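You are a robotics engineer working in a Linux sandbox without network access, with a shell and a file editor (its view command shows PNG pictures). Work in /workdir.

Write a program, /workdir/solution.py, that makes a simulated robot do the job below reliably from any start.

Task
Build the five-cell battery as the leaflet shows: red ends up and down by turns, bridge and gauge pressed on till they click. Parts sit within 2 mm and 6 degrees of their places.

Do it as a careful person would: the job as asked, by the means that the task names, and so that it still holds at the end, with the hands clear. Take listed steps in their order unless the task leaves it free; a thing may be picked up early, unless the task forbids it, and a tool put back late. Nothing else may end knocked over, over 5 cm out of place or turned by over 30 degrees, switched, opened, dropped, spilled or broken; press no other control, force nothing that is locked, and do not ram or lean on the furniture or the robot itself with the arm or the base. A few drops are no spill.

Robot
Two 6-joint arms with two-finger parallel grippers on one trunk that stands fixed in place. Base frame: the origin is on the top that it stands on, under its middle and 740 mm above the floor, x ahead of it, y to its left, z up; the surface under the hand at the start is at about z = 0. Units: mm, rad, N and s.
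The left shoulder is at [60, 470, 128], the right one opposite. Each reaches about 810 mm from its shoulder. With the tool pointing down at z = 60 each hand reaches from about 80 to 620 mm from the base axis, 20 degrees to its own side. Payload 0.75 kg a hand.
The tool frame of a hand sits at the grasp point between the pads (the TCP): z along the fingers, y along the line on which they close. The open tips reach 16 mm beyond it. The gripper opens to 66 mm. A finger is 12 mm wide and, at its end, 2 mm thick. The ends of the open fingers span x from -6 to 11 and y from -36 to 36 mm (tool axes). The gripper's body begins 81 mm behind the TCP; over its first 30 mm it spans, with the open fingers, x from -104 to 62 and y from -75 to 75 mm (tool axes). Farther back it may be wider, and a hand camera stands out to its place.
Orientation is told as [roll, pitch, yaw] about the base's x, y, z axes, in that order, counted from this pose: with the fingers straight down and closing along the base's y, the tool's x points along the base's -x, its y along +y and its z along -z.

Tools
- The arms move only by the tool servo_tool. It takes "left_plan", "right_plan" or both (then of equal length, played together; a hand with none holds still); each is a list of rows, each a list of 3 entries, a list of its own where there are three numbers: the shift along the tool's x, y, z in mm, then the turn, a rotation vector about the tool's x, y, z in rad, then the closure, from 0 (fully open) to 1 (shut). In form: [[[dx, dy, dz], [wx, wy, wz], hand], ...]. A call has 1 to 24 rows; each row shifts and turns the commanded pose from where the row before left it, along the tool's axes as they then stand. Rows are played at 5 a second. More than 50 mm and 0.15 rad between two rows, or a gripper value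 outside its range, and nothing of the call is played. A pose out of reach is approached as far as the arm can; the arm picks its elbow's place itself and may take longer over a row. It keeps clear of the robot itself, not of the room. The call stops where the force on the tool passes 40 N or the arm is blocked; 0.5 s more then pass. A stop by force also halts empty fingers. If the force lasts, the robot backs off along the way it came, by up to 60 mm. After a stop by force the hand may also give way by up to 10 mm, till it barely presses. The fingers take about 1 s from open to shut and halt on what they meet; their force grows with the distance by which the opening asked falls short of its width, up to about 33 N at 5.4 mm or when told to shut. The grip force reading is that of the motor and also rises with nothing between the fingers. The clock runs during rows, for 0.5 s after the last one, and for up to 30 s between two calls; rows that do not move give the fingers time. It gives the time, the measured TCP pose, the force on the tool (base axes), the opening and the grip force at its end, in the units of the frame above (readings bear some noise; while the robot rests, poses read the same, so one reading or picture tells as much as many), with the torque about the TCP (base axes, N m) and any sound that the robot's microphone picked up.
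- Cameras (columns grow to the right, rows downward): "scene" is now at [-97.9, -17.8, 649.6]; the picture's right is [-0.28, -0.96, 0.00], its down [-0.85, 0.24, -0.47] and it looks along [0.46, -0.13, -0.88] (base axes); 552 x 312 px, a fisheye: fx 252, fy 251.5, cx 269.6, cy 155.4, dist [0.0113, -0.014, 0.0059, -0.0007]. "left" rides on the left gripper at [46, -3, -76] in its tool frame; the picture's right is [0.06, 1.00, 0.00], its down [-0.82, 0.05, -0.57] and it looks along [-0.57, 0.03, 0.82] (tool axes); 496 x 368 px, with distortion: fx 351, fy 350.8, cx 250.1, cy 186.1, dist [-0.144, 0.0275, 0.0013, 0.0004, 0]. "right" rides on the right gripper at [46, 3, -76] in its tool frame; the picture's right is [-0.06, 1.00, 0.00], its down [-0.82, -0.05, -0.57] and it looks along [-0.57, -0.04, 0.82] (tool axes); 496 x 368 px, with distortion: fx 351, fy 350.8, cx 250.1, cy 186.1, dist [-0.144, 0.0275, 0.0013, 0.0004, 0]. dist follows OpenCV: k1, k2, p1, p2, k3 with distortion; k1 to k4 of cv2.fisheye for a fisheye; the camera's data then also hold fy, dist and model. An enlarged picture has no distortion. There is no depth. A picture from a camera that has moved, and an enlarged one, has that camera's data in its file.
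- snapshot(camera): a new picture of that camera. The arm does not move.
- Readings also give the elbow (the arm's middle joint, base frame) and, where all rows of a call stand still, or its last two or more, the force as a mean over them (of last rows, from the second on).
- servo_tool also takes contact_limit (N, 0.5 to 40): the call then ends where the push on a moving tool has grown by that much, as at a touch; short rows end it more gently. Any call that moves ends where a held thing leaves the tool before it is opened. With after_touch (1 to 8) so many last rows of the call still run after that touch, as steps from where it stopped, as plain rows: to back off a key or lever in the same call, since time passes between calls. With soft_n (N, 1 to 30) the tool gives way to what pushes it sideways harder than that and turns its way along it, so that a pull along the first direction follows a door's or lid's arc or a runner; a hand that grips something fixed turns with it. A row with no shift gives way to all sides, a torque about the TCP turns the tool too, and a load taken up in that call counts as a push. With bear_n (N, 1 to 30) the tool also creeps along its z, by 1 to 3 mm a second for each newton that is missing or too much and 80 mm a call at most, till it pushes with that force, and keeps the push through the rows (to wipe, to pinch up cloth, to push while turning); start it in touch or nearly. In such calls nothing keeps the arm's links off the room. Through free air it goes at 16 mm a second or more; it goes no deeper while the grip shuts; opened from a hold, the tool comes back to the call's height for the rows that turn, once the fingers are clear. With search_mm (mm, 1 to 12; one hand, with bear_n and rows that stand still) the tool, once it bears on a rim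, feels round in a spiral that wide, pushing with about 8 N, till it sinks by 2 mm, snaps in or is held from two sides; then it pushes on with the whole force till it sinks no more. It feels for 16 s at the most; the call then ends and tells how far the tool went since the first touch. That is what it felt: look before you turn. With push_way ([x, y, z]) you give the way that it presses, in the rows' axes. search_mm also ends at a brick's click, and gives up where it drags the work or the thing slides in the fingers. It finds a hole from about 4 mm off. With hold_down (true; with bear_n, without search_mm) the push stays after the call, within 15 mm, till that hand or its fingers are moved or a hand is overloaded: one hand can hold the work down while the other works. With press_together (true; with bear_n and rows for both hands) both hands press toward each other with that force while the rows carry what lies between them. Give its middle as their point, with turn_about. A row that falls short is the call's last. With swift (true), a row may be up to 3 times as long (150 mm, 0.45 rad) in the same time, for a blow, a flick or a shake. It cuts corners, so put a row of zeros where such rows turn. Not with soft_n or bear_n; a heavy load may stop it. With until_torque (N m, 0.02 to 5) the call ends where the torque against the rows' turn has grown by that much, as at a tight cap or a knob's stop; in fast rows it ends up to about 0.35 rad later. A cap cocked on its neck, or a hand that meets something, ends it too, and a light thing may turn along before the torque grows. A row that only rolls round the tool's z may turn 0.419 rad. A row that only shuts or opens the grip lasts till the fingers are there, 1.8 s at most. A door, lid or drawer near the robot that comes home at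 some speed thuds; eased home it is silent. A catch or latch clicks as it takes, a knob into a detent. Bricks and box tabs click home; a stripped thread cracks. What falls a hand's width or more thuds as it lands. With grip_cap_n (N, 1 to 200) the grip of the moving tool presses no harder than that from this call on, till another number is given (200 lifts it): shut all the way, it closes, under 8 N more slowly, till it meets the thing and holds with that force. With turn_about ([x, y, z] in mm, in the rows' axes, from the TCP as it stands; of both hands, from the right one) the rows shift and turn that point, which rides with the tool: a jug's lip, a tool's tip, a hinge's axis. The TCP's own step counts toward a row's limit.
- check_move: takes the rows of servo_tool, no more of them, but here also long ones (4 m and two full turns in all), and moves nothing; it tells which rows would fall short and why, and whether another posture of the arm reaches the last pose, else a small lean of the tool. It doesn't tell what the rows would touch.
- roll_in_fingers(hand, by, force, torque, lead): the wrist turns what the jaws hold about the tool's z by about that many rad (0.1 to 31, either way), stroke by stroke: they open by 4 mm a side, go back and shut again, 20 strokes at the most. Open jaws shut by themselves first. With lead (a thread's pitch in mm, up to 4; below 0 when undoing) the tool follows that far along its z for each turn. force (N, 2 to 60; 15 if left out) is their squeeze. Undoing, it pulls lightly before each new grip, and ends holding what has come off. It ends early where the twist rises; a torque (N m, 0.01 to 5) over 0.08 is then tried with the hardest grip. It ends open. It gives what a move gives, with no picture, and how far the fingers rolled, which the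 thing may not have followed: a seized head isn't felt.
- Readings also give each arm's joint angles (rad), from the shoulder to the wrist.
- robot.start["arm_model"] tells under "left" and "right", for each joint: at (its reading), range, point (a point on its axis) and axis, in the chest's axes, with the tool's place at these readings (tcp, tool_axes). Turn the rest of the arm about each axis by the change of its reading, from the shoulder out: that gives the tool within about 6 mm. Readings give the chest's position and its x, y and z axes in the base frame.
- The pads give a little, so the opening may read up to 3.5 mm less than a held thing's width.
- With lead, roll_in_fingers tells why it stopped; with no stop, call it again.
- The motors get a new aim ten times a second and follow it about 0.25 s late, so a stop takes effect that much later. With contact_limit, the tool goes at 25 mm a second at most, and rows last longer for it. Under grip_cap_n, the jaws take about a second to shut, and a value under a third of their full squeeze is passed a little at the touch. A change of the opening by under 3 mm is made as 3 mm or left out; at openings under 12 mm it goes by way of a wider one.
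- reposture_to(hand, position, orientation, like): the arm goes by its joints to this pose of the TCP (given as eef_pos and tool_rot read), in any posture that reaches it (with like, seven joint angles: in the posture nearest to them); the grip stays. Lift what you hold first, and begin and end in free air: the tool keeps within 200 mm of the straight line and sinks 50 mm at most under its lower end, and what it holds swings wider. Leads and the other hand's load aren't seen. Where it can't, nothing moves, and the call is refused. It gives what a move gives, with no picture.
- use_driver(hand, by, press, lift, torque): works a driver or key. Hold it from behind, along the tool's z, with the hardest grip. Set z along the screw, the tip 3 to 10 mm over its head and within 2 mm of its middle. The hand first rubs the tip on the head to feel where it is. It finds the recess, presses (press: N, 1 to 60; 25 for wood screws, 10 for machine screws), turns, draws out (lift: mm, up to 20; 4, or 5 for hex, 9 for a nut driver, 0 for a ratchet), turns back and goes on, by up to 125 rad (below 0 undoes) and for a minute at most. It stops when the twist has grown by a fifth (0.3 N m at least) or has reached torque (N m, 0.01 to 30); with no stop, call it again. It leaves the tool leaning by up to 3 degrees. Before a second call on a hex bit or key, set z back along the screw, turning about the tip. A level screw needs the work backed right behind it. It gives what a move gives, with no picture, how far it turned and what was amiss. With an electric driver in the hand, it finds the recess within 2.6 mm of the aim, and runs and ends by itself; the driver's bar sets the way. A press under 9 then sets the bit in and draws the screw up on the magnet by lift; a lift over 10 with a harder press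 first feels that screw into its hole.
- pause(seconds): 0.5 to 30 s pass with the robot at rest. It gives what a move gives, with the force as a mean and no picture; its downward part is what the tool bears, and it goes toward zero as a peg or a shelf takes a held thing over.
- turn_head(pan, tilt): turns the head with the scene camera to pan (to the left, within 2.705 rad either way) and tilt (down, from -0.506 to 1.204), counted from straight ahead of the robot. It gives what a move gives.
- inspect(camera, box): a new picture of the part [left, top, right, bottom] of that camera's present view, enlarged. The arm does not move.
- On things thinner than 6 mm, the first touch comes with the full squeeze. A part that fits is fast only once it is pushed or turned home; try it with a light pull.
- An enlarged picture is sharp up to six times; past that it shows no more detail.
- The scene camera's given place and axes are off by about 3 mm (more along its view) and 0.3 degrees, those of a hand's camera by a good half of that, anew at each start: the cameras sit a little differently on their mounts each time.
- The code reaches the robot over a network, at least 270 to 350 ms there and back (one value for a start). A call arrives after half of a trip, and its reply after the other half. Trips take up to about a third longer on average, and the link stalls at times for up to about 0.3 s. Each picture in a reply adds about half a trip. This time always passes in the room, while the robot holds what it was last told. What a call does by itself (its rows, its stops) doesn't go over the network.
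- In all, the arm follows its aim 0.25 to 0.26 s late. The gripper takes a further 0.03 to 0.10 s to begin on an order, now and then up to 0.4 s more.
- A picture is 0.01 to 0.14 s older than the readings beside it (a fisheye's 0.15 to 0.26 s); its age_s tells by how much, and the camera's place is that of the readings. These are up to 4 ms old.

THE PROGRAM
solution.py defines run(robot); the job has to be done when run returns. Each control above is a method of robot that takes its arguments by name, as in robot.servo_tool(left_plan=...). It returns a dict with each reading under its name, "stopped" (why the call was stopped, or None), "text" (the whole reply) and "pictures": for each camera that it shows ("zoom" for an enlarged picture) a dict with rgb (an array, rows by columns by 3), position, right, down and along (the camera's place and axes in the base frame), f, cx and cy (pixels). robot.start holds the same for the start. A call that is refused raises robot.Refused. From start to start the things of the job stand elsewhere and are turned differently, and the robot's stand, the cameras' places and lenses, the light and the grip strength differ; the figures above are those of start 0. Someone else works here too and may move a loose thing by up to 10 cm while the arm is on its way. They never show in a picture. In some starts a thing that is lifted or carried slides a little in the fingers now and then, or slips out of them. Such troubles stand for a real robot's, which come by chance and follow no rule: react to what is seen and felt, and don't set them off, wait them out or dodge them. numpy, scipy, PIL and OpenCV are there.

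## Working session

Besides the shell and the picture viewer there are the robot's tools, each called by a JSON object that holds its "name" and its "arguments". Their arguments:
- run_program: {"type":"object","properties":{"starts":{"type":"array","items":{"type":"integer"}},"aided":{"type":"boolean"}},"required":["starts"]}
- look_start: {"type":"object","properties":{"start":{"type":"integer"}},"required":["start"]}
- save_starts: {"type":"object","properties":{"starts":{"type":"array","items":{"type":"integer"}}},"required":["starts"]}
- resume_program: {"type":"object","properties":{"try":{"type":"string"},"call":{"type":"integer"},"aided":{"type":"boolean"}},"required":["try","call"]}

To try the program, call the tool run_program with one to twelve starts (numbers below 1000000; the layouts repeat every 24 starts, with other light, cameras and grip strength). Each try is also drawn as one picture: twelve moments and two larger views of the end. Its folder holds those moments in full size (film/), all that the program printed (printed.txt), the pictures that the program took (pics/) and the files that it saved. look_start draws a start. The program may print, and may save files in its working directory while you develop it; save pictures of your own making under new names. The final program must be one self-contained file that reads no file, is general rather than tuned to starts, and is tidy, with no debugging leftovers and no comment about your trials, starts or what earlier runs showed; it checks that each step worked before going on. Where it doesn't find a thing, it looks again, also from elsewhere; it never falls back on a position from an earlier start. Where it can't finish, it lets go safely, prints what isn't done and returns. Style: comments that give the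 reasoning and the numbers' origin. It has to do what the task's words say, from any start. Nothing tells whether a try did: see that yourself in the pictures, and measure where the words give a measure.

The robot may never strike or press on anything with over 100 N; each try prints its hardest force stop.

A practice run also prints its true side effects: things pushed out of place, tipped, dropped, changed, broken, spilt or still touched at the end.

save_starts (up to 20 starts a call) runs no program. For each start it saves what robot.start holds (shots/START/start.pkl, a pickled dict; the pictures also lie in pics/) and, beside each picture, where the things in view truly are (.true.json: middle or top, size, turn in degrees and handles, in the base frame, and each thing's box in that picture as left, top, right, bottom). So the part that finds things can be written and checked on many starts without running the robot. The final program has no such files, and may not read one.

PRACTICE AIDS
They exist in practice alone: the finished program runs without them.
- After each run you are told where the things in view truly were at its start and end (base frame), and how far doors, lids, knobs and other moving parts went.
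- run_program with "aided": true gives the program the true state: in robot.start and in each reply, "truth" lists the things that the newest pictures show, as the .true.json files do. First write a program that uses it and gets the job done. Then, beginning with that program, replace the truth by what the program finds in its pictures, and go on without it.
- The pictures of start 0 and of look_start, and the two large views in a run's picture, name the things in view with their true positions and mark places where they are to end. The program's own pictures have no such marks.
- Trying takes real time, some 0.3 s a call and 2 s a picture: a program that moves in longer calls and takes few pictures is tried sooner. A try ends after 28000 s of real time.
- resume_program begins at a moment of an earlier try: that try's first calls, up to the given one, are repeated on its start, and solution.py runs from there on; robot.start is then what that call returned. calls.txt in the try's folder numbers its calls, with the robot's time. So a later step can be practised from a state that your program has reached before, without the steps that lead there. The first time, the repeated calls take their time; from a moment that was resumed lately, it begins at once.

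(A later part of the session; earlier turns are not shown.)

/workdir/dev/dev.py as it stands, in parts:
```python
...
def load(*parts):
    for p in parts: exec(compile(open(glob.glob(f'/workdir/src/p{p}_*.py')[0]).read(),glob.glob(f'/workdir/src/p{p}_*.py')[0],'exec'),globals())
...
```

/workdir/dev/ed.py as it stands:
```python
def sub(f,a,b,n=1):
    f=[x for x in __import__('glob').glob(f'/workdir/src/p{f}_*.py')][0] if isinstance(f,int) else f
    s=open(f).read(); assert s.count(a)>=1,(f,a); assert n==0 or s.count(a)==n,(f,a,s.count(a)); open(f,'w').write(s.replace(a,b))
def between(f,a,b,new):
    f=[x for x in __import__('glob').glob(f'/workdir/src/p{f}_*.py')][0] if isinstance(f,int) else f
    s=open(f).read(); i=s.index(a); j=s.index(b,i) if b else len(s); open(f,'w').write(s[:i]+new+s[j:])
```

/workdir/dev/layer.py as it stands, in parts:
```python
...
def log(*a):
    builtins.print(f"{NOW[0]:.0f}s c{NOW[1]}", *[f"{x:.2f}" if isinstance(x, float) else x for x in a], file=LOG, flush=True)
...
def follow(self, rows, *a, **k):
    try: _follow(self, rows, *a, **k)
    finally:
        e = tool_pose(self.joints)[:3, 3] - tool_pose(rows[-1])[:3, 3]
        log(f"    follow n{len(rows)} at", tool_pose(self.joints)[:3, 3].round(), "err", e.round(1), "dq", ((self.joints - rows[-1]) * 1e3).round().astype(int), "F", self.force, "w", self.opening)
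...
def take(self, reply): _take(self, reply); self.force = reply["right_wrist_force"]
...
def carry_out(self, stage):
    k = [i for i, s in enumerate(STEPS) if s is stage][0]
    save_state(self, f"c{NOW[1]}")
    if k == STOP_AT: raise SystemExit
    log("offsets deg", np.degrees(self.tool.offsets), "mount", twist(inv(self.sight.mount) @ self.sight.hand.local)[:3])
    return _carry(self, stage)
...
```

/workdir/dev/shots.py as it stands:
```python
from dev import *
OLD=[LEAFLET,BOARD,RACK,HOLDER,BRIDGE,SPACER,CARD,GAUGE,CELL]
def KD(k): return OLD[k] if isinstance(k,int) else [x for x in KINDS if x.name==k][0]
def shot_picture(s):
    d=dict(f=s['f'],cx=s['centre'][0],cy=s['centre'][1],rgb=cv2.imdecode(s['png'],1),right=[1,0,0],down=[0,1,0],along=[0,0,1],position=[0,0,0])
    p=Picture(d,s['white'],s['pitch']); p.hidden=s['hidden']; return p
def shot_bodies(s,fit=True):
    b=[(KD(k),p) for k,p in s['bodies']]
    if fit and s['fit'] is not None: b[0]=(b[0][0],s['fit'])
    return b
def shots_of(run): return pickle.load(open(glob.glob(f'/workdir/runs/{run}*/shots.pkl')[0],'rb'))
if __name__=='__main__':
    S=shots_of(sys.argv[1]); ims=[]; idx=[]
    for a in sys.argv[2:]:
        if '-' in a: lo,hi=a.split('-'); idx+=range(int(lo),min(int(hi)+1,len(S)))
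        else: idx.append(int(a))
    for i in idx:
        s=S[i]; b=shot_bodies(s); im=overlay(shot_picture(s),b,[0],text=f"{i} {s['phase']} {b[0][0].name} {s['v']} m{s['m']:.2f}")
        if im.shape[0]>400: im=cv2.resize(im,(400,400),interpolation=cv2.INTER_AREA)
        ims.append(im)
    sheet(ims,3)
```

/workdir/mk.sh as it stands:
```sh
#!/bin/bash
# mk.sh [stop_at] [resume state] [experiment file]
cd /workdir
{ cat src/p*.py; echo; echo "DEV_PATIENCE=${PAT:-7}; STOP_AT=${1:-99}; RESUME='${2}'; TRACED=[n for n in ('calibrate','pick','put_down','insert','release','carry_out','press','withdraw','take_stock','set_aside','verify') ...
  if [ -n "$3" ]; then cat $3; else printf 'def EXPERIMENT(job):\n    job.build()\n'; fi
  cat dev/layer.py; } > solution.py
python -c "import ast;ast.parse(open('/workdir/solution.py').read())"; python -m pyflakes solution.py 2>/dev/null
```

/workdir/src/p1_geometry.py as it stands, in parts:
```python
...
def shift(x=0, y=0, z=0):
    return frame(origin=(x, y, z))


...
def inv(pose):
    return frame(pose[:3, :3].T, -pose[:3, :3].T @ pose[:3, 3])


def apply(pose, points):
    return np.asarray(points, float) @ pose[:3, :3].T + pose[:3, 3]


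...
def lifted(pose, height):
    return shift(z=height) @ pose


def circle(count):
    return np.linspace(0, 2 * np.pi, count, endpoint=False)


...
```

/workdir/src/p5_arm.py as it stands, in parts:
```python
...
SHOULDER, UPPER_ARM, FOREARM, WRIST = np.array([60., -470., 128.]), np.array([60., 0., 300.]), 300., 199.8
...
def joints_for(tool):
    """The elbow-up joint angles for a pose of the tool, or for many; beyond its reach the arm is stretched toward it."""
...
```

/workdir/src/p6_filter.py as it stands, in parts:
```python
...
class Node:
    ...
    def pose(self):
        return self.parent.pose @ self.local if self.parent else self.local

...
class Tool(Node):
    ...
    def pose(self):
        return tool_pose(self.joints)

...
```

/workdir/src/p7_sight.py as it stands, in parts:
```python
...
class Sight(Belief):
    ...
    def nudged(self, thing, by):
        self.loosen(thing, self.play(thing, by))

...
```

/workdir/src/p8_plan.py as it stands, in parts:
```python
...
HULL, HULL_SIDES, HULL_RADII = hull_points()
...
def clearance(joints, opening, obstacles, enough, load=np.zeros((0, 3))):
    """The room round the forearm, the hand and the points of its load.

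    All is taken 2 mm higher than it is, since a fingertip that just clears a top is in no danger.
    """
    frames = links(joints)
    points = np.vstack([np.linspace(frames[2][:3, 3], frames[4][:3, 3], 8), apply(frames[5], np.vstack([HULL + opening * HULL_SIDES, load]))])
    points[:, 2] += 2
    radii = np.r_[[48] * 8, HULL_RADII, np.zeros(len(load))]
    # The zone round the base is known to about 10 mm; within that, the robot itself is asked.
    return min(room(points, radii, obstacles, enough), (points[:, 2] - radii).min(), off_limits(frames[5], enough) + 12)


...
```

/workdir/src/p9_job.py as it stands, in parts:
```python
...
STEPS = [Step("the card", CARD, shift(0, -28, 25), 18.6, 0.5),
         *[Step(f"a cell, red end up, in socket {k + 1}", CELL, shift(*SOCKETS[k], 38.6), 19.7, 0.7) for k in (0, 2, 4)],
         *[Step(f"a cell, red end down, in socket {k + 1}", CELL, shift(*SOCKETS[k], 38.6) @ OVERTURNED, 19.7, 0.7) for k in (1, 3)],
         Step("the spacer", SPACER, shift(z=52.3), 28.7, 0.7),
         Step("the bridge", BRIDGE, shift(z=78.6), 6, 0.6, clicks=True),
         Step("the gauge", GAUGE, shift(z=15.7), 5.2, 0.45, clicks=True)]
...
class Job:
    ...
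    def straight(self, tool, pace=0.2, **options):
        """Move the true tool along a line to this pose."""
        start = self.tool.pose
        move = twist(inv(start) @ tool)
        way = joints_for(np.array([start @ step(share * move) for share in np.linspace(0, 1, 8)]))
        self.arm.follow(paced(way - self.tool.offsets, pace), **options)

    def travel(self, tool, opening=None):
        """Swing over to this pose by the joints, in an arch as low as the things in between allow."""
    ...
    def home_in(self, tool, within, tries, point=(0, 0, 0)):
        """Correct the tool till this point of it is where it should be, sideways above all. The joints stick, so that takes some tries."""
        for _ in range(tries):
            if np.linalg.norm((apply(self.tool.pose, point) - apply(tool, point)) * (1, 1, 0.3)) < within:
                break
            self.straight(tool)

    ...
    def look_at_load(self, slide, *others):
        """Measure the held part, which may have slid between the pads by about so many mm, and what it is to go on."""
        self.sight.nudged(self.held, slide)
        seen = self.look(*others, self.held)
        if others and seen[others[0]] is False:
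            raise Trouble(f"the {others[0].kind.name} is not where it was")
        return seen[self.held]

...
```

View /workdir/tmp/a.png

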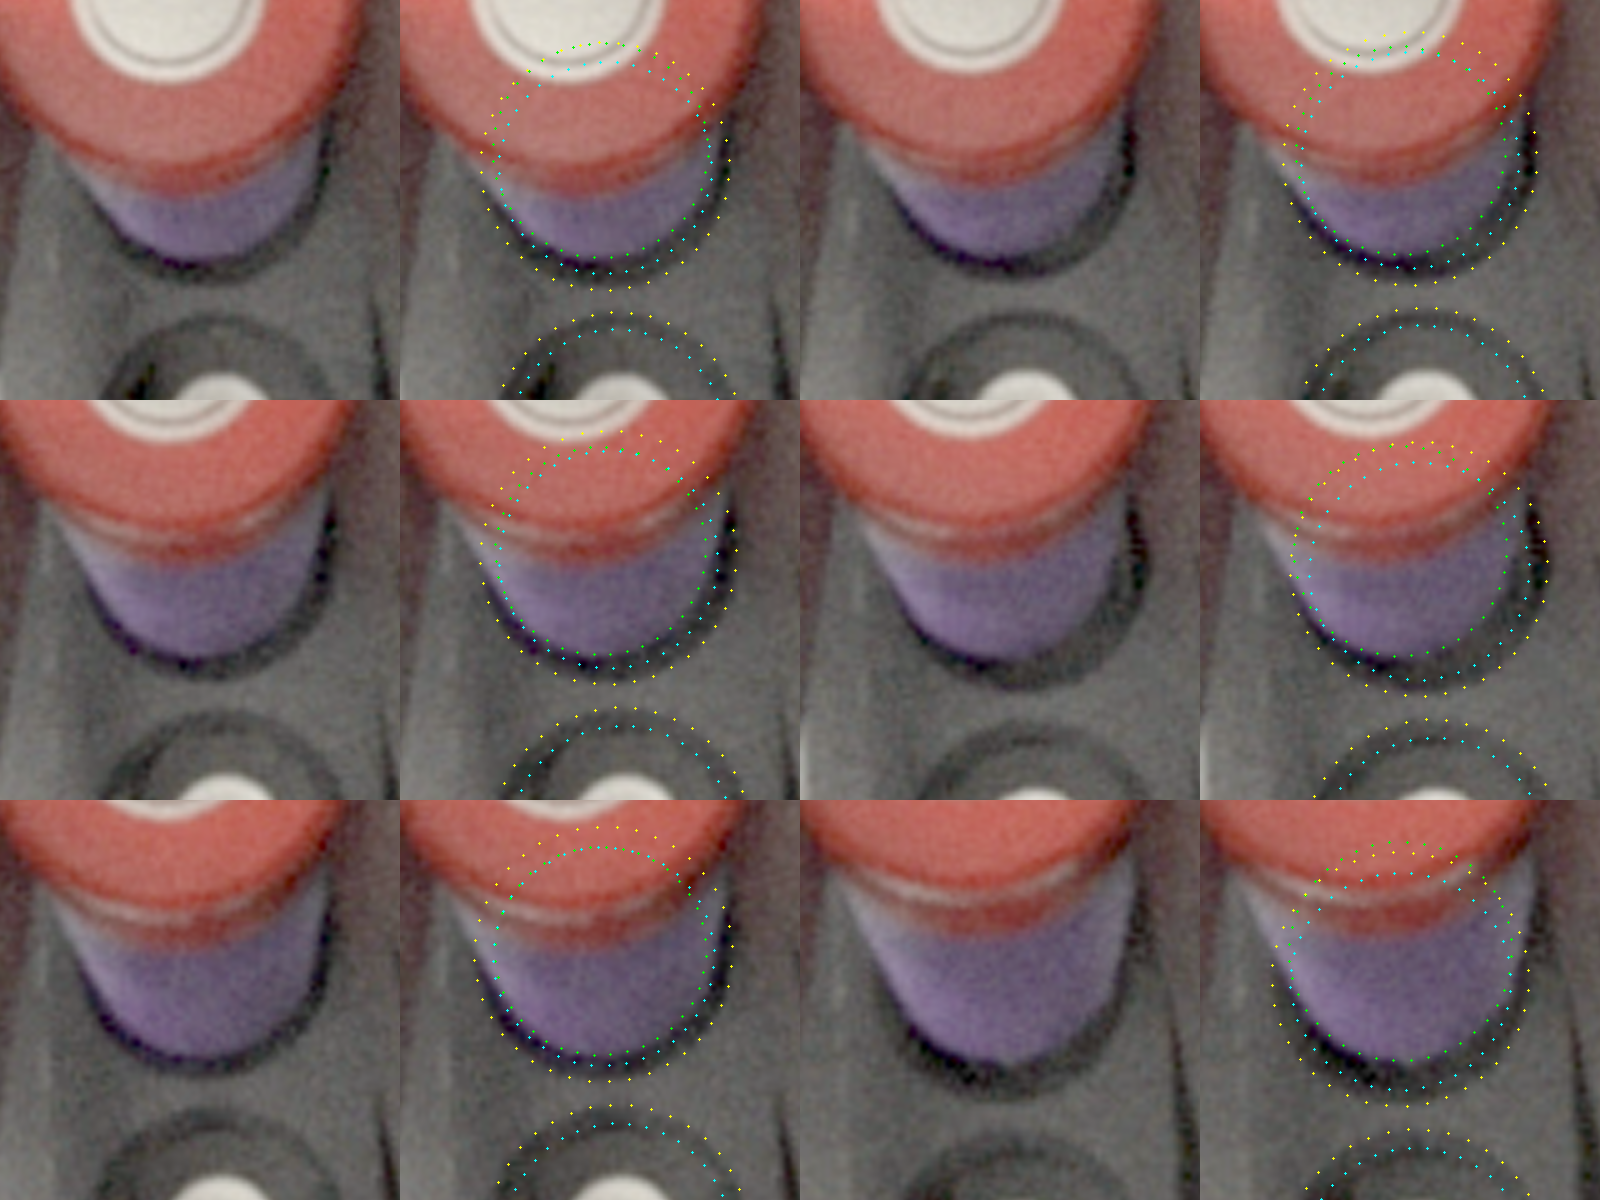

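```bash
cd /workdir/dev; python - <<'E'
from ed import *
sub(8,'''    """The room round the forearm, the hand and the points of its load.
''','''    """The room round the elbow, the forearm, the hand and the points of its load.
''')
sub(8,'''    points = np.vstack([np.linspace(frames[2][:3, 3], frames[4][:3, 3], 8), apply(frames[5], np.vstack([HULL + opening * HULL_SIDES, load]))])
''','''    arm = [apply(frames[1], (0, 0, UPPER_ARM[2])), *np.linspace(frames[2][:3, 3], frames[4][:3, 3], 8)]
    points = np.vstack([arm, apply(frames[5], np.vstack([HULL + opening * HULL_SIDES, load]))])
''')
sub(8,"radii = np.r_[[48] * 8,","radii = np.r_[[48] * len(arm),")
E
cd ..; ls runs/020_start13/*.pkl; grep STATE runs/020_start13/log.txt | tr '\n' ';'
cat > tmp/e1.py <<'E'
def trial_insert(self, stage, target):
    part, base = self.held, self.base(stage)
    seat = inv(base.pose) @ target
    nose = apply(inv(seat), (*seat[:2, 3], apply(seat, part.kind.corners)[:, 2].min()))
    def tool_at(height, aside=(0, 0)): return lifted(base.pose @ shift(*aside) @ seat, height) @ inv(part.local)
    def off(): return apply(inv(base.pose) @ part.pose, nose) - apply(seat, nose)
    def look(s): self.look_at_load(s, base, self.holder)
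    self.travel(tool_at(stage.depth + 28)); look(2)
    log("NOTE tool in holder", (inv(base.pose) @ tool_at(0))[:3, :3].T.ravel())
    for mode, aside in TRIALS:
        self.straight(tool_at(stage.depth + 7), free=False)
        self.sight.nudged(self.holder, 0.5); look(0.5)
        self.home_in(tool_at(stage.depth + 2.5, aside), 0.5, 8, apply(part.local, nose))
        log("NOTE ==== ", mode, aside, "aim", off())
        tool = tool_at(0, aside); touched = False
        for aim in stage.depth + np.array([0.5, -1, -2.5, -4, -5.5, -7]):
            self.straight(lifted(tool, aim), 0.1, free=False)
            push = (self.arm.push + 3 * (self.tool.pose[2, 3] - tool[2, 3] - aim)) / 2
            log("NOTE   step", aim, off(), "push", push, self.arm.push)
            if push > 4.5: touched = True; break
        if touched and mode == "wiggle":
            for r in (1.2, 2.2):
                way = [shift(r * np.cos(a), r * np.sin(a)) @ lifted(tool_at(0), aim) for a in circle(8)] + [lifted(tool_at(0), aim)]
                self.arm.follow(list(np.repeat(joints_for(np.array(way)), 2, 0) - self.tool.offsets), free=False)
                log("NOTE   wiggled", r, off(), self.arm.push)
                if self.tool.pose[2, 3] - tool[2, 3] - aim < 1: break
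        if touched and mode == "search":
            way = (inv(self.tool.pose)[:3, :3] @ [0, 0, -1]).tolist()
            r = self.arm.robot.servo_tool(right_plan=[[[0, 0, 0], [0, 0, 0], 1]] * 2, bear_n=6, search_mm=3, push_way=way)
            self.arm.take(r); self.arm.aim = self.arm.joints
            log("NOTE   searched", off(), self.arm.push)
        if touched:
            self.sight.nudged(self.holder, 1); look(1); log("NOTE   after look", off())
        if off()[2] < stage.depth - 3: self.straight(lifted(self.tool.pose, stage.depth + 2 - off()[2]), 0.1, free=False)
    raise SystemExit
TRIALS = [("plain", (0, 0)), ("plain", (0, -0.7)), ("plain", (-0.7, 0)), ("plain", (0.7, 0)), ("wiggle", (0, 1.2)), ("wiggle", (1.5, 0)), ("wiggle", (-1.8, 0)), ("wiggle", (0, -2)), ("search", (0, 1.5)), ("search", (1.8, 0)), ("search", (-1.8, 0))]
def EXPERIMENT(job):
    Job.insert = trial_insert
    job.carry_out(STEPS[3])
E
```

```text
runs/020_start13/shots.pkl
runs/020_start13/state_c108.pkl
runs/020_start13/state_c139.pkl
runs/020_start13/state_c154.pkl
runs/020_start13/state_c209.pkl
runs/020_start13/state_c32.pkl
runs/020_start13/state_c322.pkl
runs/020_start13/state_c352.pkl
runs/020_start13/state_c368.pkl
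runs/020_start13/state_c413.pkl
runs/020_start13/state_c448.pkl
runs/020_start13/state_c464.pkl
runs/020_start13/state_c494.pkl
runs/020_start13/state_c558.pkl
runs/020_start13/state_c76.pkl
64s c32 STATE c32 after call 32;128s c76 STATE c76 after call 76;177s c108 STATE c108 after call 108;234s c139 STATE c139 after call 139;245s c154 STATE c154 after call 154;328s c209 STATE c209 after call 209;490s c322 STATE c322 after call 322;542s c352 STATE c352 after call 352;554s c368 STATE c368 after call 368;628s c413 STATE c413 after call 413;684s c448 STATE c448 after call 448;707s c464 STATE c464 after call 464;766s c494 STATE c494 after call 494;855s c558 STATE c558 after call 558;
```

```bash
cd /workdir; ./mk.sh 99 /workdir/runs/020_start13/state_c209.pkl tmp/e1.py
```

```text
(no output)
```

{"name": "resume_program", "arguments": {"try": "020_start13", "call": 209}}

```text
start 13: the program ran to its end; ended at 614 s after 186 calls; force stops 0; side effects: pack cell is still touched; picture: runs/021_start13/film.png
truly, at the start (base frame, mm): cell holder middle [292.0, -199.0, 39.0], turned -6.0 degrees; green protection card middle [222.0, -360.0, 25.0], turned -88.0 degrees; purple lithium cell middle [229.0, -6.0, 15.0], turned 5.0 degrees; purple lithium cell middle [261.0, 49.0, 39.0], turned -87.0 degrees; purple lithium cell middle [320.0, -23.0, 39.0], turned -87.0 degrees; purple lithium cell middle [318.0, 27.0, 39.0], turned -87.0 degrees; purple lithium cell middle [244.0, -75.0, 15.0], turned -146.0 degrees; orange cell spacer middle [285.0, -399.0, 11.0], turned -88.0 degrees; orange contact bridge middle [348.0, -397.0, 18.0], turned -88.0 degrees; charge gauge module middle [227.0, -470.0, 15.0], turned -114.0 degrees; cell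 rack board middle [291.0, 0.0, 11.0], turned -87.0 degrees; pack parts board middle [290.0, -399.0, 10.0], turned -88.0 degrees; battery leaflet middle [546.0, -163.0, 133.0], turned -83.0 degrees; blue workshop t-shirt middle [328.0, 307.0, 44.0], its own corners (two of the hem, then the upper outer ends) [[422.0, 316.0, 4.0], [318.0, 288.0, 2.0], [409.0, 436.0, 12.0], [397.0, 248.0, 1.0]], the middle of its top edge [218.0, 340.0, 4.0], 12% lying open
truly, at the end (base frame, mm): cell holder middle [290.0, -197.0, 39.0], turned -3.0 degrees; purple lithium cell middle [338.0, -191.0, 59.0], turned 167.0 degrees; purple lithium cell middle [261.0, 48.0, 39.0], turned -88.0 degrees; purple lithium cell middle [242.0, -187.0, 39.0], turned -151.0 degrees; purple lithium cell middle [318.0, 26.0, 39.0], turned -88.0 degrees; purple lithium cell middle [290.0, -189.0, 39.0], turned 16.0 degrees; orange cell spacer middle [284.0, -399.0, 11.0], turned -89.0 degrees; orange contact bridge middle [347.0, -397.0, 18.0], turned -89.0 degrees; charge gauge module middle [226.0, -470.0, 15.0], turned -114.0 degrees; cell rack board middle [292.0, -1.0, 11.0], turned -88.0 degrees; battery leaflet middle [546.0, -163.0, 133.0], turned -83.0 degrees; pack parts board middle [288.0, -398.0, 10.0], turned -88.0 degrees; blue workshop t-shirt middle [328.0, 307.0, 44.0], its own corners (two of the hem, then the upper outer ends) [[422.0, 316.0, 4.0], [318.0, 288.0, 2.0], [409.0, 436.0, 12.0], [397.0, 248.0, 1.0]], the middle of its top edge [218.0, 340.0, 4.0], 12% lying open; yellow test lead middle [305.0, 739.0, 3.0]; lamp test box middle [485.0, 735.0, 48.0], turned -90.0 degrees; blue test lead middle [230.0, 739.0, 3.0]
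```

```bash
cd /workdir; grep -E "NOTE|TEXT|Trace|Error" runs/021_start13/log.txt | cut -d' ' -f4- | cut -c1-330
```

```text
tool in holder [ 0.8  0.   0.6 -0.  -1.   0.   0.6 -0.  -0.8]
====  plain (0, 0) aim [ 0.18 -0.29 22.46]
  step 20.20 [ 0.47  0.3  18.03] push -2.79 0.90
  step 18.70 [ 0.39 -0.22 18.04] push -1.88 -1.80
  step 17.20 [ 0.28  0.04 17.93] push 1.77 1.30
  step 15.70 [ 1.    0.4  17.66] push 6.45 7.20
  after look [ 0.8   0.64 18.12]
====  plain (0, -0.7) aim [ 0.   -1.02 22.49]
  step 20.20 [ 0.21  0.56 20.8 ] push 1.63 1.50
  step 18.70 [ 0.09  0.2  18.47] push -0.34 0.00
  step 17.20 [ 0.08  0.36 18.28] push 3.07 2.90
  step 15.70 [ 0.18  0.28 18.03] push 7.17 7.40
  after look [ 0.65  0.79 18.45]
====  plain (-0.7, 0) aim [-0.53  0.21 22.22]
  step 20.20 [-0.58  0.04 21.02] push 2.02 1.60
  step 18.70 [-0.99 -0.58 19.25] push 1.05 0.40
  step 17.20 [-0.67  0.15 18.01] push 2.73 3.00
  step 15.70 [-0.46  0.09 17.6 ] push 7.45 9.30
  after look [-0.12  0.23 16.66]
====  plain (0.7, 0) aim [ 1.14  0.09 21.71]
  step 20.20 [ 0.83 -0.86 20.28] push 0.73 1.30
  step 18.70 [ 0.78 -0.79 19.86] push 1.27 -0.90
  step 17.20 [ 1.18  0.15 19.38] push 6.03 5.60
  after look [ 1.49  0.76 19.7 ]
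====  wiggle (0, 1.2) aim [ 0.13  1.13 22.72]
  step 20.20 [ 0.52  1.71 21.79] push 2.98 1.30
  step 18.70 [ 0.9   1.08 20.08] push 2.64 1.30
  step 17.20 [ 0.12  0.13 18.84] push 5.36 5.80
  wiggled 1.20 [-0.69  0.99 19.64] 0.30
  wiggled 2.20 [ 1.01  1.56 18.11] 0.00
  after look [ 0.29  0.7  18.57]
====  wiggle (1.5, 0) aim [ 1.14  0.13 22.45]
  step 20.20 [ 2.11  0.57 20.27] push -0.12 -0.40
  step 18.70 [ 2.11  0.52 19.83] push 3.69 4.10
  step 17.20 [ 2.28  0.43 19.79] push 6.19 4.80
  wiggled 1.20 [ 0.09  0.26 18.27] -0.60
  wiggled 2.20 [ 0.03  0.37 17.56] 0.50
  after look [-0.32  0.65 18.15]
====  wiggle (-1.8, 0) aim [-1.5  -0.18 21.91]
  step 20.20 [-0.97  0.69 20.4 ] push 1.13 1.70
  step 18.70 [-0.94  0.87 18.86] push 0.87 1.30
  step 17.20 [-1.    0.31 17.5 ] push 1.39 1.90
  step 15.70 [-1.2   0.02 15.87] push 0.46 0.40
  step 14.20 [-1.36 -0.01 14.66] push 1.27 1.20
  step 12.70 [-1.11  0.32 12.82] push 0.96 1.60
====  wiggle (0, -2) aim [-0.44 -1.92 22.07]
  step 20.20 [-0.57 -2.3  19.05] push -1.00 1.30
  step 18.70 [-0.49 -1.79 18.34] push 0.91 3.00
  step 17.20 [-0.27 -1.27 17.86] push 1.98 2.10
  step 15.70 [-0.15 -0.46 17.51] push 4.88 4.50
  wiggled 1.20 [-0.27 -0.61 14.7 ] 0.00
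  after look [-0.07  0.66 15.19]
====  search (0, 1.5) aim [-0.31  1.82 22.11]
  step 20.20 [ 0.11  0.93 19.08] push -1.52 0.30
  step 18.70 [ 0.11  0.95 18.7 ] push 0.25 0.50
  step 17.20 [ 0.06  1.33 18.63] push 4.68 5.10
servo_tool ['the right tool went since the first touch: [0.2, -1.3, -19.6]', 'stopped in row 2 (right hand): it sank and bears again, or is held from two sides; the commanded pose is now the measured one']
  searched [ 2.53  0.7  -0.72] 3.90
  after look [ 1.15  0.93 -0.26]
====  search (1.8, 0) aim [ 2.    0.04 21.67]
  step 20.20 [ 1.79  0.47 20.17] push 0.74 1.70
  step 18.70 [ 1.98  0.77 20.19] push 4.11 3.90
  step 17.20 [ 1.99  0.89 20.  ] push 7.56 6.90
servo_tool ['the right tool went since the first touch: [-1.0, -0.6, -19.6]', 'stopped in row 2 (right hand): it sank and bears again, or is held from two sides; the commanded pose is now the measured one']
  searched [1.76 0.59 0.51] 3.50
  after look [0.21 0.45 0.54]
====  search (-1.8, 0) aim [-1.65 -0.31 22.02]
  step 20.20 [-1.3  -0.16 21.58] push 2.50 0.90
  step 18.70 [-1.25  0.36 19.39] push 1.46 0.90
  step 17.20 [-0.85  0.08 18.85] push 4.37 3.90
  step 15.70 [-1.53  0.11 15.93] push 0.53 0.40
  step 14.20 [-1.39  0.1  14.98] push 1.10 -0.10
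  step 12.70 [-1.39  0.02 13.89] push 2.49 1.40
```

```bash
cd /workdir; grep -E "searched|step 17.2" runs/021_start13/log.txt | tail -5 | cut -c1-80; for r in 020_start13:786 020_start8:650 020_start7:535; do echo == $r; awk -v t=${r#*:} '$1+0>=t' runs/${r%:*}/log.txt | grep -E "NOTE|gauge|TEXT" | cut -c1-135; done
```

```text
566s c365 NOTE   step 17.20 [ 0.06  1.33 18.63] push 4.68 5.10
572s c366 NOTE   searched [ 2.53  0.7  -0.72] 3.90
585s c377 NOTE   step 17.20 [ 1.99  0.89 20.  ] push 7.56 6.90
592s c378 NOTE   searched [1.76 0.59 0.51] 3.50
608s c391 NOTE   step 17.20 [-0.85  0.08 18.85] push 4.37 3.90
== 020_start13:786
788s c510   #309 head gauge None m0.00 q0.00 n0 moved [0. 0. 0.] [0. 0. 0.] sig [1.7 2.7 3. ]
788s c511   #312 hand gauge True m0.98 q0.97 n1 moved [-0.  -0.5 -0.4] [ 1.1 -0.3 -0.3] sig [0.7 2.3 2.6]
792s c513   #315 head gauge None m0.00 q0.00 n0 moved [0. 0. 0.] [0. 0. 0.] sig [0.6 1.  1.9]
792s c514   #318 hand gauge True m0.88 q0.78 n1 moved [-0.  -0.1 -0.2] [ 0.5  0.  -0.1] sig [0.3 1.  1.7]
798s c517 NOTE aim [ 0.17 -0.31  7.77]
801s c519 NOTE height 4.35 [-0.59 -0.19  4.35]
801s c520   #321 head gauge None m0.00 q0.00 n0 moved [0. 0. 0.] [0. 0. 0.] sig [0.6 1.3 2. ]
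801s c521   #324 hand gauge True m0.87 q0.76 n1 moved [0.  1.5 1.9] [3.3 0.  0.1] sig [0.3 1.3 1.8]
801s c521 NOTE height after look 4.40 [-1.14  0.69  4.41]
801s c521 NOTE on the rim [-1.13  0.85  4.76]
806s c523   #327 head gauge None m0.00 q0.00 n0 moved [0. 0. 0.] [0. 0. 0.] sig [0.5 0.8 0.9]
806s c524   #330 hand gauge True m0.85 q0.72 n1 moved [ 0.  -0.2 -0.1] [-0.7 -0.2  0. ] sig [0.3 0.7 0.8]
813s c527 NOTE aim [-0.09  0.09  7.62]
814s c528 NOTE height 6.29 [-0.49  0.94  6.29]
814s c529   #333 head gauge None m0.00 q0.00 n0 moved [0. 0. 0.] [0. 0. 0.] sig [0.5 1.2 1.3]
814s c530   #336 hand gauge True m0.82 q0.69 n1 moved [ 0.  -0.1 -0.1] [-0.5 -0.1 -0. ] sig [0.3 1.1 1.3]
814s c530 NOTE height after look 6.22 [-2.82 -6.07  6.06]
814s c530 NOTE on the rim [-2.85 -6.58  4.98]
818s c532   #339 head gauge None m0.00 q0.00 n0 moved [0. 0. 0.] [0. 0. 0.] sig [0.5 0.8 0.9]
818s c533   #342 hand gauge True m0.98 q0.96 n1 moved [-0.  -0.   0.3] [-0.8  0.1 -0.1] sig [0.3 0.8 0.8]
824s c535 NOTE aim [-0.17 -0.03  7.74]
828s c538 NOTE height 4.78 [ 0.01 -0.28  4.79]
828s c539   #345 head gauge None m0.00 q0.00 n0 moved [0. 0. 0.] [0. 0. 0.] sig [0.6 1.2 1.3]
828s c540   #348 hand gauge True m0.82 q0.71 n1 moved [0.  0.4 0.7] [ 0.2 -0.   0.1] sig [0.3 1.1 1.3]
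828s c540 NOTE height after look 4.98 [ -1.31 -11.41   5.1 ]
828s c540 NOTE on the rim [ -1.32 -11.47   4.98]
833s c542   #351 head gauge None m0.00 q0.00 n0 moved [0. 0. 0.] [0. 0. 0.] sig [0.5 0.8 0.9]
833s c543   #354 hand gauge True m0.94 q0.90 n1 moved [0.  0.1 0.4] [-0.5  0.1 -0.1] sig [0.3 0.8 0.8]
838s c545 NOTE aim [-0.34 -0.76  7.2 ]
842s c548 NOTE height 3.21 [ 0.13 -1.    3.22]
850s c553 TEXT servo_tool ['heard: snap']
855s c556 DO verify the gauge gauge@[ 283. -190.   94.] up[0.   0.01 1.  ]
855s c557   #357 head gauge True m0.88 q0.91 n1 moved [0.1 0.  0.6] [0.3 0.4 0. ] sig [1.6 1.5 1.6]
855s c558   #360 hand gauge True m0.97 q0.97 n1 moved [-0.5  0.3 -0.5] [-2.8 -0.1  0. ] sig [1.1 0.5 1.3]
855s c558 NOTE seat error [-0.16 -0.24  1.1  -0.03  0.    0.  ]
== 020_start8:650
651s c523   #244 head gauge None m0.00 q0.00 n0 moved [0. 0. 0.] [0. 0. 0.] sig [1.6 2.7 3. ]
651s c524   #247 hand gauge True m0.98 q0.97 n1 moved [-0.  -0.2  0.7] [1.8 0.1 0. ] sig [0.7 2.3 2.6]
654s c526   #250 head gauge None m0.00 q0.00 n0 moved [0. 0. 0.] [0. 0. 0.] sig [0.6 1.  1.9]
654s c527   #253 hand gauge True m0.98 q0.97 n1 moved [-0.  -0.2  0.4] [0.3 0.2 0. ] sig [0.3 1.  1.7]
665s c533 NOTE aim [-0.08  0.26  7.43]
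668s c535 NOTE height 4.85 [0.28 0.01 4.85]
668s c536   #256 head gauge None m0.00 q0.00 n0 moved [0. 0. 0.] [0. 0. 0.] sig [0.6 1.2 1.8]
668s c537   #259 hand gauge True m0.97 q0.95 n1 moved [-0.1 -1.6  2.6] [-3.   0.2  0.2] sig [0.3 1.2 1.7]
668s c537 NOTE height after look 5.57 [ 0.71 -1.86  5.58]
668s c537 NOTE on the rim [ 0.72 -1.62  4.94]
673s c539   #262 head gauge None m0.00 q0.00 n0 moved [0. 0. 0.] [0. 0. 0.] sig [0.5 0.7 0.9]
673s c540   #265 hand gauge True m0.94 q0.89 n1 moved [-0.  -0.4  1.1] [ 0.5  0.1 -0. ] sig [0.3 0.6 0.8]
686s c548 NOTE aim [1.34 0.13 8.65]
689s c550 NOTE height 4.95 [-0.29  0.38  4.95]
689s c551   #268 head gauge None m0.00 q0.00 n0 moved [0. 0. 0.] [0. 0. 0.] sig [0.5 1.1 1.3]
689s c552   #271 hand gauge True m0.95 q0.90 n1 moved [-0.  -0.9  1.2] [-4.8  0.   0.2] sig [0.3 1.1 1.2]
689s c552 NOTE height after look 5.12 [ 0.4  -1.15  5.14]
689s c552 NOTE on the rim [ 0.41 -1.05  4.9 ]
693s c554   #274 head gauge None m0.00 q0.00 n0 moved [0. 0. 0.] [0. 0. 0.] sig [0.5 0.7 0.9]
693s c555   #277 hand gauge True m0.84 q0.69 n1 moved [ 0.   0.5 -0.5] [ 0.6 -0.1 -0.2] sig [0.3 0.6 0.8]
706s c563 NOTE aim [-0.67 -0.19  7.51]
710s c566 NOTE height 2.08 [-0.52  0.03  2.08]
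719s c571 TEXT servo_tool ['heard: snap']
724s c574 DO verify the gauge gauge@[ 306. -240.   94.] up[-0.01 -0.01  1.  ]
724s c575   #280 head gauge True m0.88 q0.93 n1 moved [-1.   0.7 -0.6] [-0.2 -0.7 -0.1] sig [1.5 1.5 1.6]
724s c576   #283 hand gauge True m0.96 q0.97 n1 moved [ 0.4 -0.5  0.2] [3.  0.3 0. ] sig [0.9 0.6 1.2]
724s c576 NOTE seat error [ 0.17  0.1   1.31  0.04 -0.01 -0.  ]
== 020_start7:535
544s c358 NOTE aim [0.12 0.48 6.83]
549s c361 NOTE height 3.26 [ 0.75 -0.51  3.25]
559s c368   #196 head gauge None m0.00 q0.00 n0 moved [0. 0. 0.] [0. 0. 0.] sig [0.7 1.1 2.1]
559s c369   #199 hand gauge True m0.92 q0.85 n1 moved [0.2 0.4 0.3] [-0.1  0.9 -1.8] sig [0.4 1.  1.9]
559s c369 NOTE height after look 1.22 [ 0.03 -0.09  1.23]
566s c372 DO verify the gauge gauge@[ 276. -180.   95.] up[-0.02 -0.03  1.  ]
566s c373   #202 head gauge None m0.00 q0.00 n0 moved [0. 0. 0.] [0. 0. 0.] sig [1.5 1.5 1.6]
566s c374   #205 hand gauge True m0.81 q0.67 n1 moved [ 0.4 -0.2  1.9] [ 0.3 -1.2 -0.6] sig [1.5 1.5 1.6]
566s c374 NOTE seat error [ 0.2  -0.14  0.04  0.   -0.01 -0.01]
566s c374 DO press the gauge
572s c376   #206 head gauge True m0.94 q0.94 n1 moved [-2.6  3.8 -4.6] [0.1 0.1 0.1] sig [0.4 0.5 0.6]
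572s c377   #208 hand gauge True m0.75 q0.54 n52 moved [0.8 0.  2.5] [ 0.4 -0.6 -0.6] sig [1.1 1.2 1.2]
586s c384 TEXT servo_tool ['heard: snap']
590s c386 DO verify the gauge gauge@[ 279. -180.   94.] up[ 0.01 -0.01  1.  ]
590s c387   #212 head gauge True m0.95 q0.96 n1 moved [-0.8  1.1 -0.8] [ 0.6 -0.6 -0.6] sig [1.5 1.5 1.6]
590s c388   #215 hand gauge True m0.86 q0.74 n1 moved [ 0.7 -0.3  1.3] [-0.2 -1.1  0.1] sig [0.7 0.8 1.4]
590s c388 NOTE seat error [-0.06  0.16  0.67  0.01 -0.02 -0.01]
```

```bash
cd /workdir; awk '$1+0>=786' runs/020_start13/log.txt | grep -E "#" | grep -v "gauge None" | cut -c1-135; cd dev; python shots.py 020_start13 331 332 334 335 336 343 344 346 347
```

```text
788s c510   #307 head bridge True m0.98 q0.96 n1 moved [-1.   0.4  2.3] [ 0.1  0.6 -0.1] sig [0.5 0.4 0.6]
788s c510   #308 head holder True m0.94 q0.94 n1 moved [ 2.3 -0.7 -4.1] [ 0. -0. -0.] sig [0.4 0.2 0.5]
788s c511   #310 hand bridge True m0.96 q0.96 n1 moved [ 0.2  0.2 -1.2] [-0.4 -0.1 -0. ] sig [1.7 1.6 1.8]
788s c511   #311 hand holder True m0.90 q0.86 n1 moved [-0.2  0.5 -0.1] [ 0.2  0.1 -0.1] sig [0.5 0.4 0.8]
788s c511   #312 hand gauge True m0.98 q0.97 n1 moved [-0.  -0.5 -0.4] [ 1.1 -0.3 -0.3] sig [0.7 2.3 2.6]
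792s c513   #313 head bridge True m0.96 q0.93 n1 moved [-1.3  0.4  2. ] [ 0.2  0.2 -0. ] sig [0.6 0.5 0.5]
792s c513   #314 head holder True m0.97 q0.97 n1 moved [ 2.2 -0.7 -3.8] [ 0.  -0.1  0. ] sig [0.4 0.3 0.5]
792s c514   #316 hand bridge True m0.92 q0.90 n1 moved [ 0.1  0.1 -0.2] [-0.2 -0.2 -0. ] sig [0.4 0.4 0.7]
792s c514   #317 hand holder True m0.83 q0.68 n1 moved [0.  0.1 0. ] [ 0.  -0.  -0.1] sig [0.3 0.3 0.6]
792s c514   #318 hand gauge True m0.88 q0.78 n1 moved [-0.  -0.1 -0.2] [ 0.5  0.  -0.1] sig [0.3 1.  1.7]
801s c520   #319 head bridge True m0.96 q0.92 n1 moved [-1.2  0.4  2. ] [ 0.1  0.1 -0. ] sig [1.1 1.  0.5]
801s c520   #320 head holder True m0.97 q0.97 n1 moved [ 2.1 -0.6 -3.6] [ 0.  -0.1  0.1] sig [0.4 0.3 0.5]
801s c521   #322 hand bridge True m0.92 q0.90 n1 moved [-0.1 -0.1  0.1] [-0.4 -0.  -0. ] sig [0.3 0.3 0.5]
801s c521   #323 hand holder True m0.81 q0.64 n26 moved [ 0.9  2.  -0. ] [ 0.   0.  -2.3] sig [0.3 0.3 0.5]
801s c521   #324 hand gauge True m0.87 q0.76 n1 moved [0.  1.5 1.9] [3.3 0.  0.1] sig [0.3 1.3 1.8]
806s c523   #325 head bridge True m0.96 q0.93 n1 moved [-1.2  0.4  1.8] [0.2 0.2 0. ] sig [0.6 0.5 0.5]
806s c523   #326 head holder True m0.97 q0.97 n1 moved [ 2.2 -0.6 -3.7] [ 0.  -0.1  0. ] sig [0.4 0.2 0.4]
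806s c524   #328 hand bridge True m0.93 q0.91 n1 moved [ 0.1 -0.2  0.2] [-0.4 -0.3 -0. ] sig [0.3 0.3 0.5]
806s c524   #329 hand holder True m0.83 q0.68 n22 moved [1.5 6.9 0.2] [-0.   0.1 -3.2] sig [0.3 0.3 0.4]
806s c524   #330 hand gauge True m0.85 q0.72 n1 moved [ 0.  -0.2 -0.1] [-0.7 -0.2  0. ] sig [0.3 0.7 0.8]
814s c529   #331 head bridge True m0.92 q0.85 n7 moved [ 1.1 -6.9 -3.4] [ 2.4 -0.7  3. ] sig [1.3 1.2 0.5]
814s c529   #332 head holder True m0.96 q0.96 n2 moved [ 0.2 -7.1 -3.2] [-0.   0.   2.8] sig [1.2 1.2 0.4]
814s c530   #334 hand bridge True m0.90 q0.87 n1 moved [-0.3 -0.  -0. ] [-0.6  0.3 -0.2] sig [1.3 0.6 1.8]
814s c530   #335 hand holder True m0.82 q0.65 n1 moved [0.3 0.  0.2] [ 0.  -0.1 -0.1] sig [0.5 0.4 0.5]
814s c530   #336 hand gauge True m0.82 q0.69 n1 moved [ 0.  -0.1 -0.1] [-0.5 -0.1 -0. ] sig [0.3 1.1 1.3]
818s c532   #337 head bridge True m0.95 q0.92 n1 moved [-1.   0.4  1.8] [-0.7  0.4  0.3] sig [0.6 0.6 0.7]
818s c532   #338 head holder True m0.94 q0.94 n1 moved [ 2.4 -0.7 -4.2] [ 0.1 -0.1 -0.1] sig [0.5 0.3 0.4]
818s c533   #340 hand bridge True m0.94 q0.91 n1 moved [ 0.1 -0.1 -0.1] [-1.6 -0.1 -0. ] sig [0.4 0.4 0.6]
818s c533   #341 hand holder True m0.85 q0.74 n16 moved [ 0.4 11.2  0.1] [ 0.  -0.  -0.1] sig [0.4 0.3 0.5]
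818s c533   #342 hand gauge True m0.98 q0.96 n1 moved [-0.  -0.   0.3] [-0.8  0.1 -0.1] sig [0.3 0.8 0.8]
828s c539   #343 head bridge True m0.90 q0.86 n6 moved [  4.4 -11.8  -6.5] [ 1.9 -1.3  0.4] sig [1.4 1.2 0.6]
828s c539   #344 head holder True m0.95 q0.95 n6 moved [  2.1 -11.7  -4.9] [-0.   0.1  0.1] sig [1.2 1.1 0.4]
828s c540   #346 hand bridge True m0.92 q0.91 n28 moved [-0.3 10.  -0.1] [-2.2  1.5 -0.4] sig [1.8 1.3 1.8]
828s c540   #347 hand holder True m0.81 q0.62 n2 moved [ 0.2 -0.2 -0.2] [-0.  -0.1 -0.2] sig [0.6 0.5 0.5]
828s c540   #348 hand gauge True m0.82 q0.71 n1 moved [0.  0.4 0.7] [ 0.2 -0.   0.1] sig [0.3 1.1 1.3]
833s c542   #349 head bridge True m0.96 q0.92 n1 moved [-1.1  0.5  1.8] [0.2 0.2 0.1] sig [0.7 0.6 1. ]
833s c542   #350 head holder True m0.94 q0.94 n1 moved [ 2.7 -0.7 -4.4] [ 0. -0. -0.] sig [0.5 0.4 0.4]
833s c543   #352 hand bridge True m0.93 q0.90 n1 moved [-0.3 -0.2  0.1] [ 0.  -0.1  0. ] sig [0.4 0.3 0.6]
833s c543   #353 hand holder True m0.80 q0.62 n3 moved [ 0.1 -0.1  0.2] [ 0.  -0.  -0.1] sig [0.5 0.3 0.5]
833s c543   #354 hand gauge True m0.94 q0.90 n1 moved [0.  0.1 0.4] [-0.5  0.1 -0.1] sig [0.3 0.8 0.8]
855s c557   #355 head holder True m0.91 q0.90 n1 moved [ 3.1  0.4 -4.1] [ 0.  -0.  -0.1] sig [1.1 1.  0.4]
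855s c557   #356 head bridge True m0.91 q0.85 n1 moved [-1.4  0.5  1.9] [0.1 0.1 0.1] sig [0.5 0.3 0.6]
855s c557   #357 head gauge True m0.88 q0.91 n1 moved [0.1 0.  0.6] [0.3 0.4 0. ] sig [1.6 1.5 1.6]
855s c558   #358 hand holder True m0.83 q0.67 n1 moved [-0.   0.2  0.1] [0.1 0.  0. ] sig [0.6 0.6 0.6]
855s c558   #359 hand bridge True m0.90 q0.84 n1 moved [-0.1  0.1 -0.1] [-0.2 -0.1  0.1] sig [0.4 0.3 0.5]
855s c558   #360 hand gauge True m0.97 q0.97 n1 moved [-0.5  0.3 -0.5] [-2.8 -0.1  0. ] sig [1.1 0.5 1.3]
```

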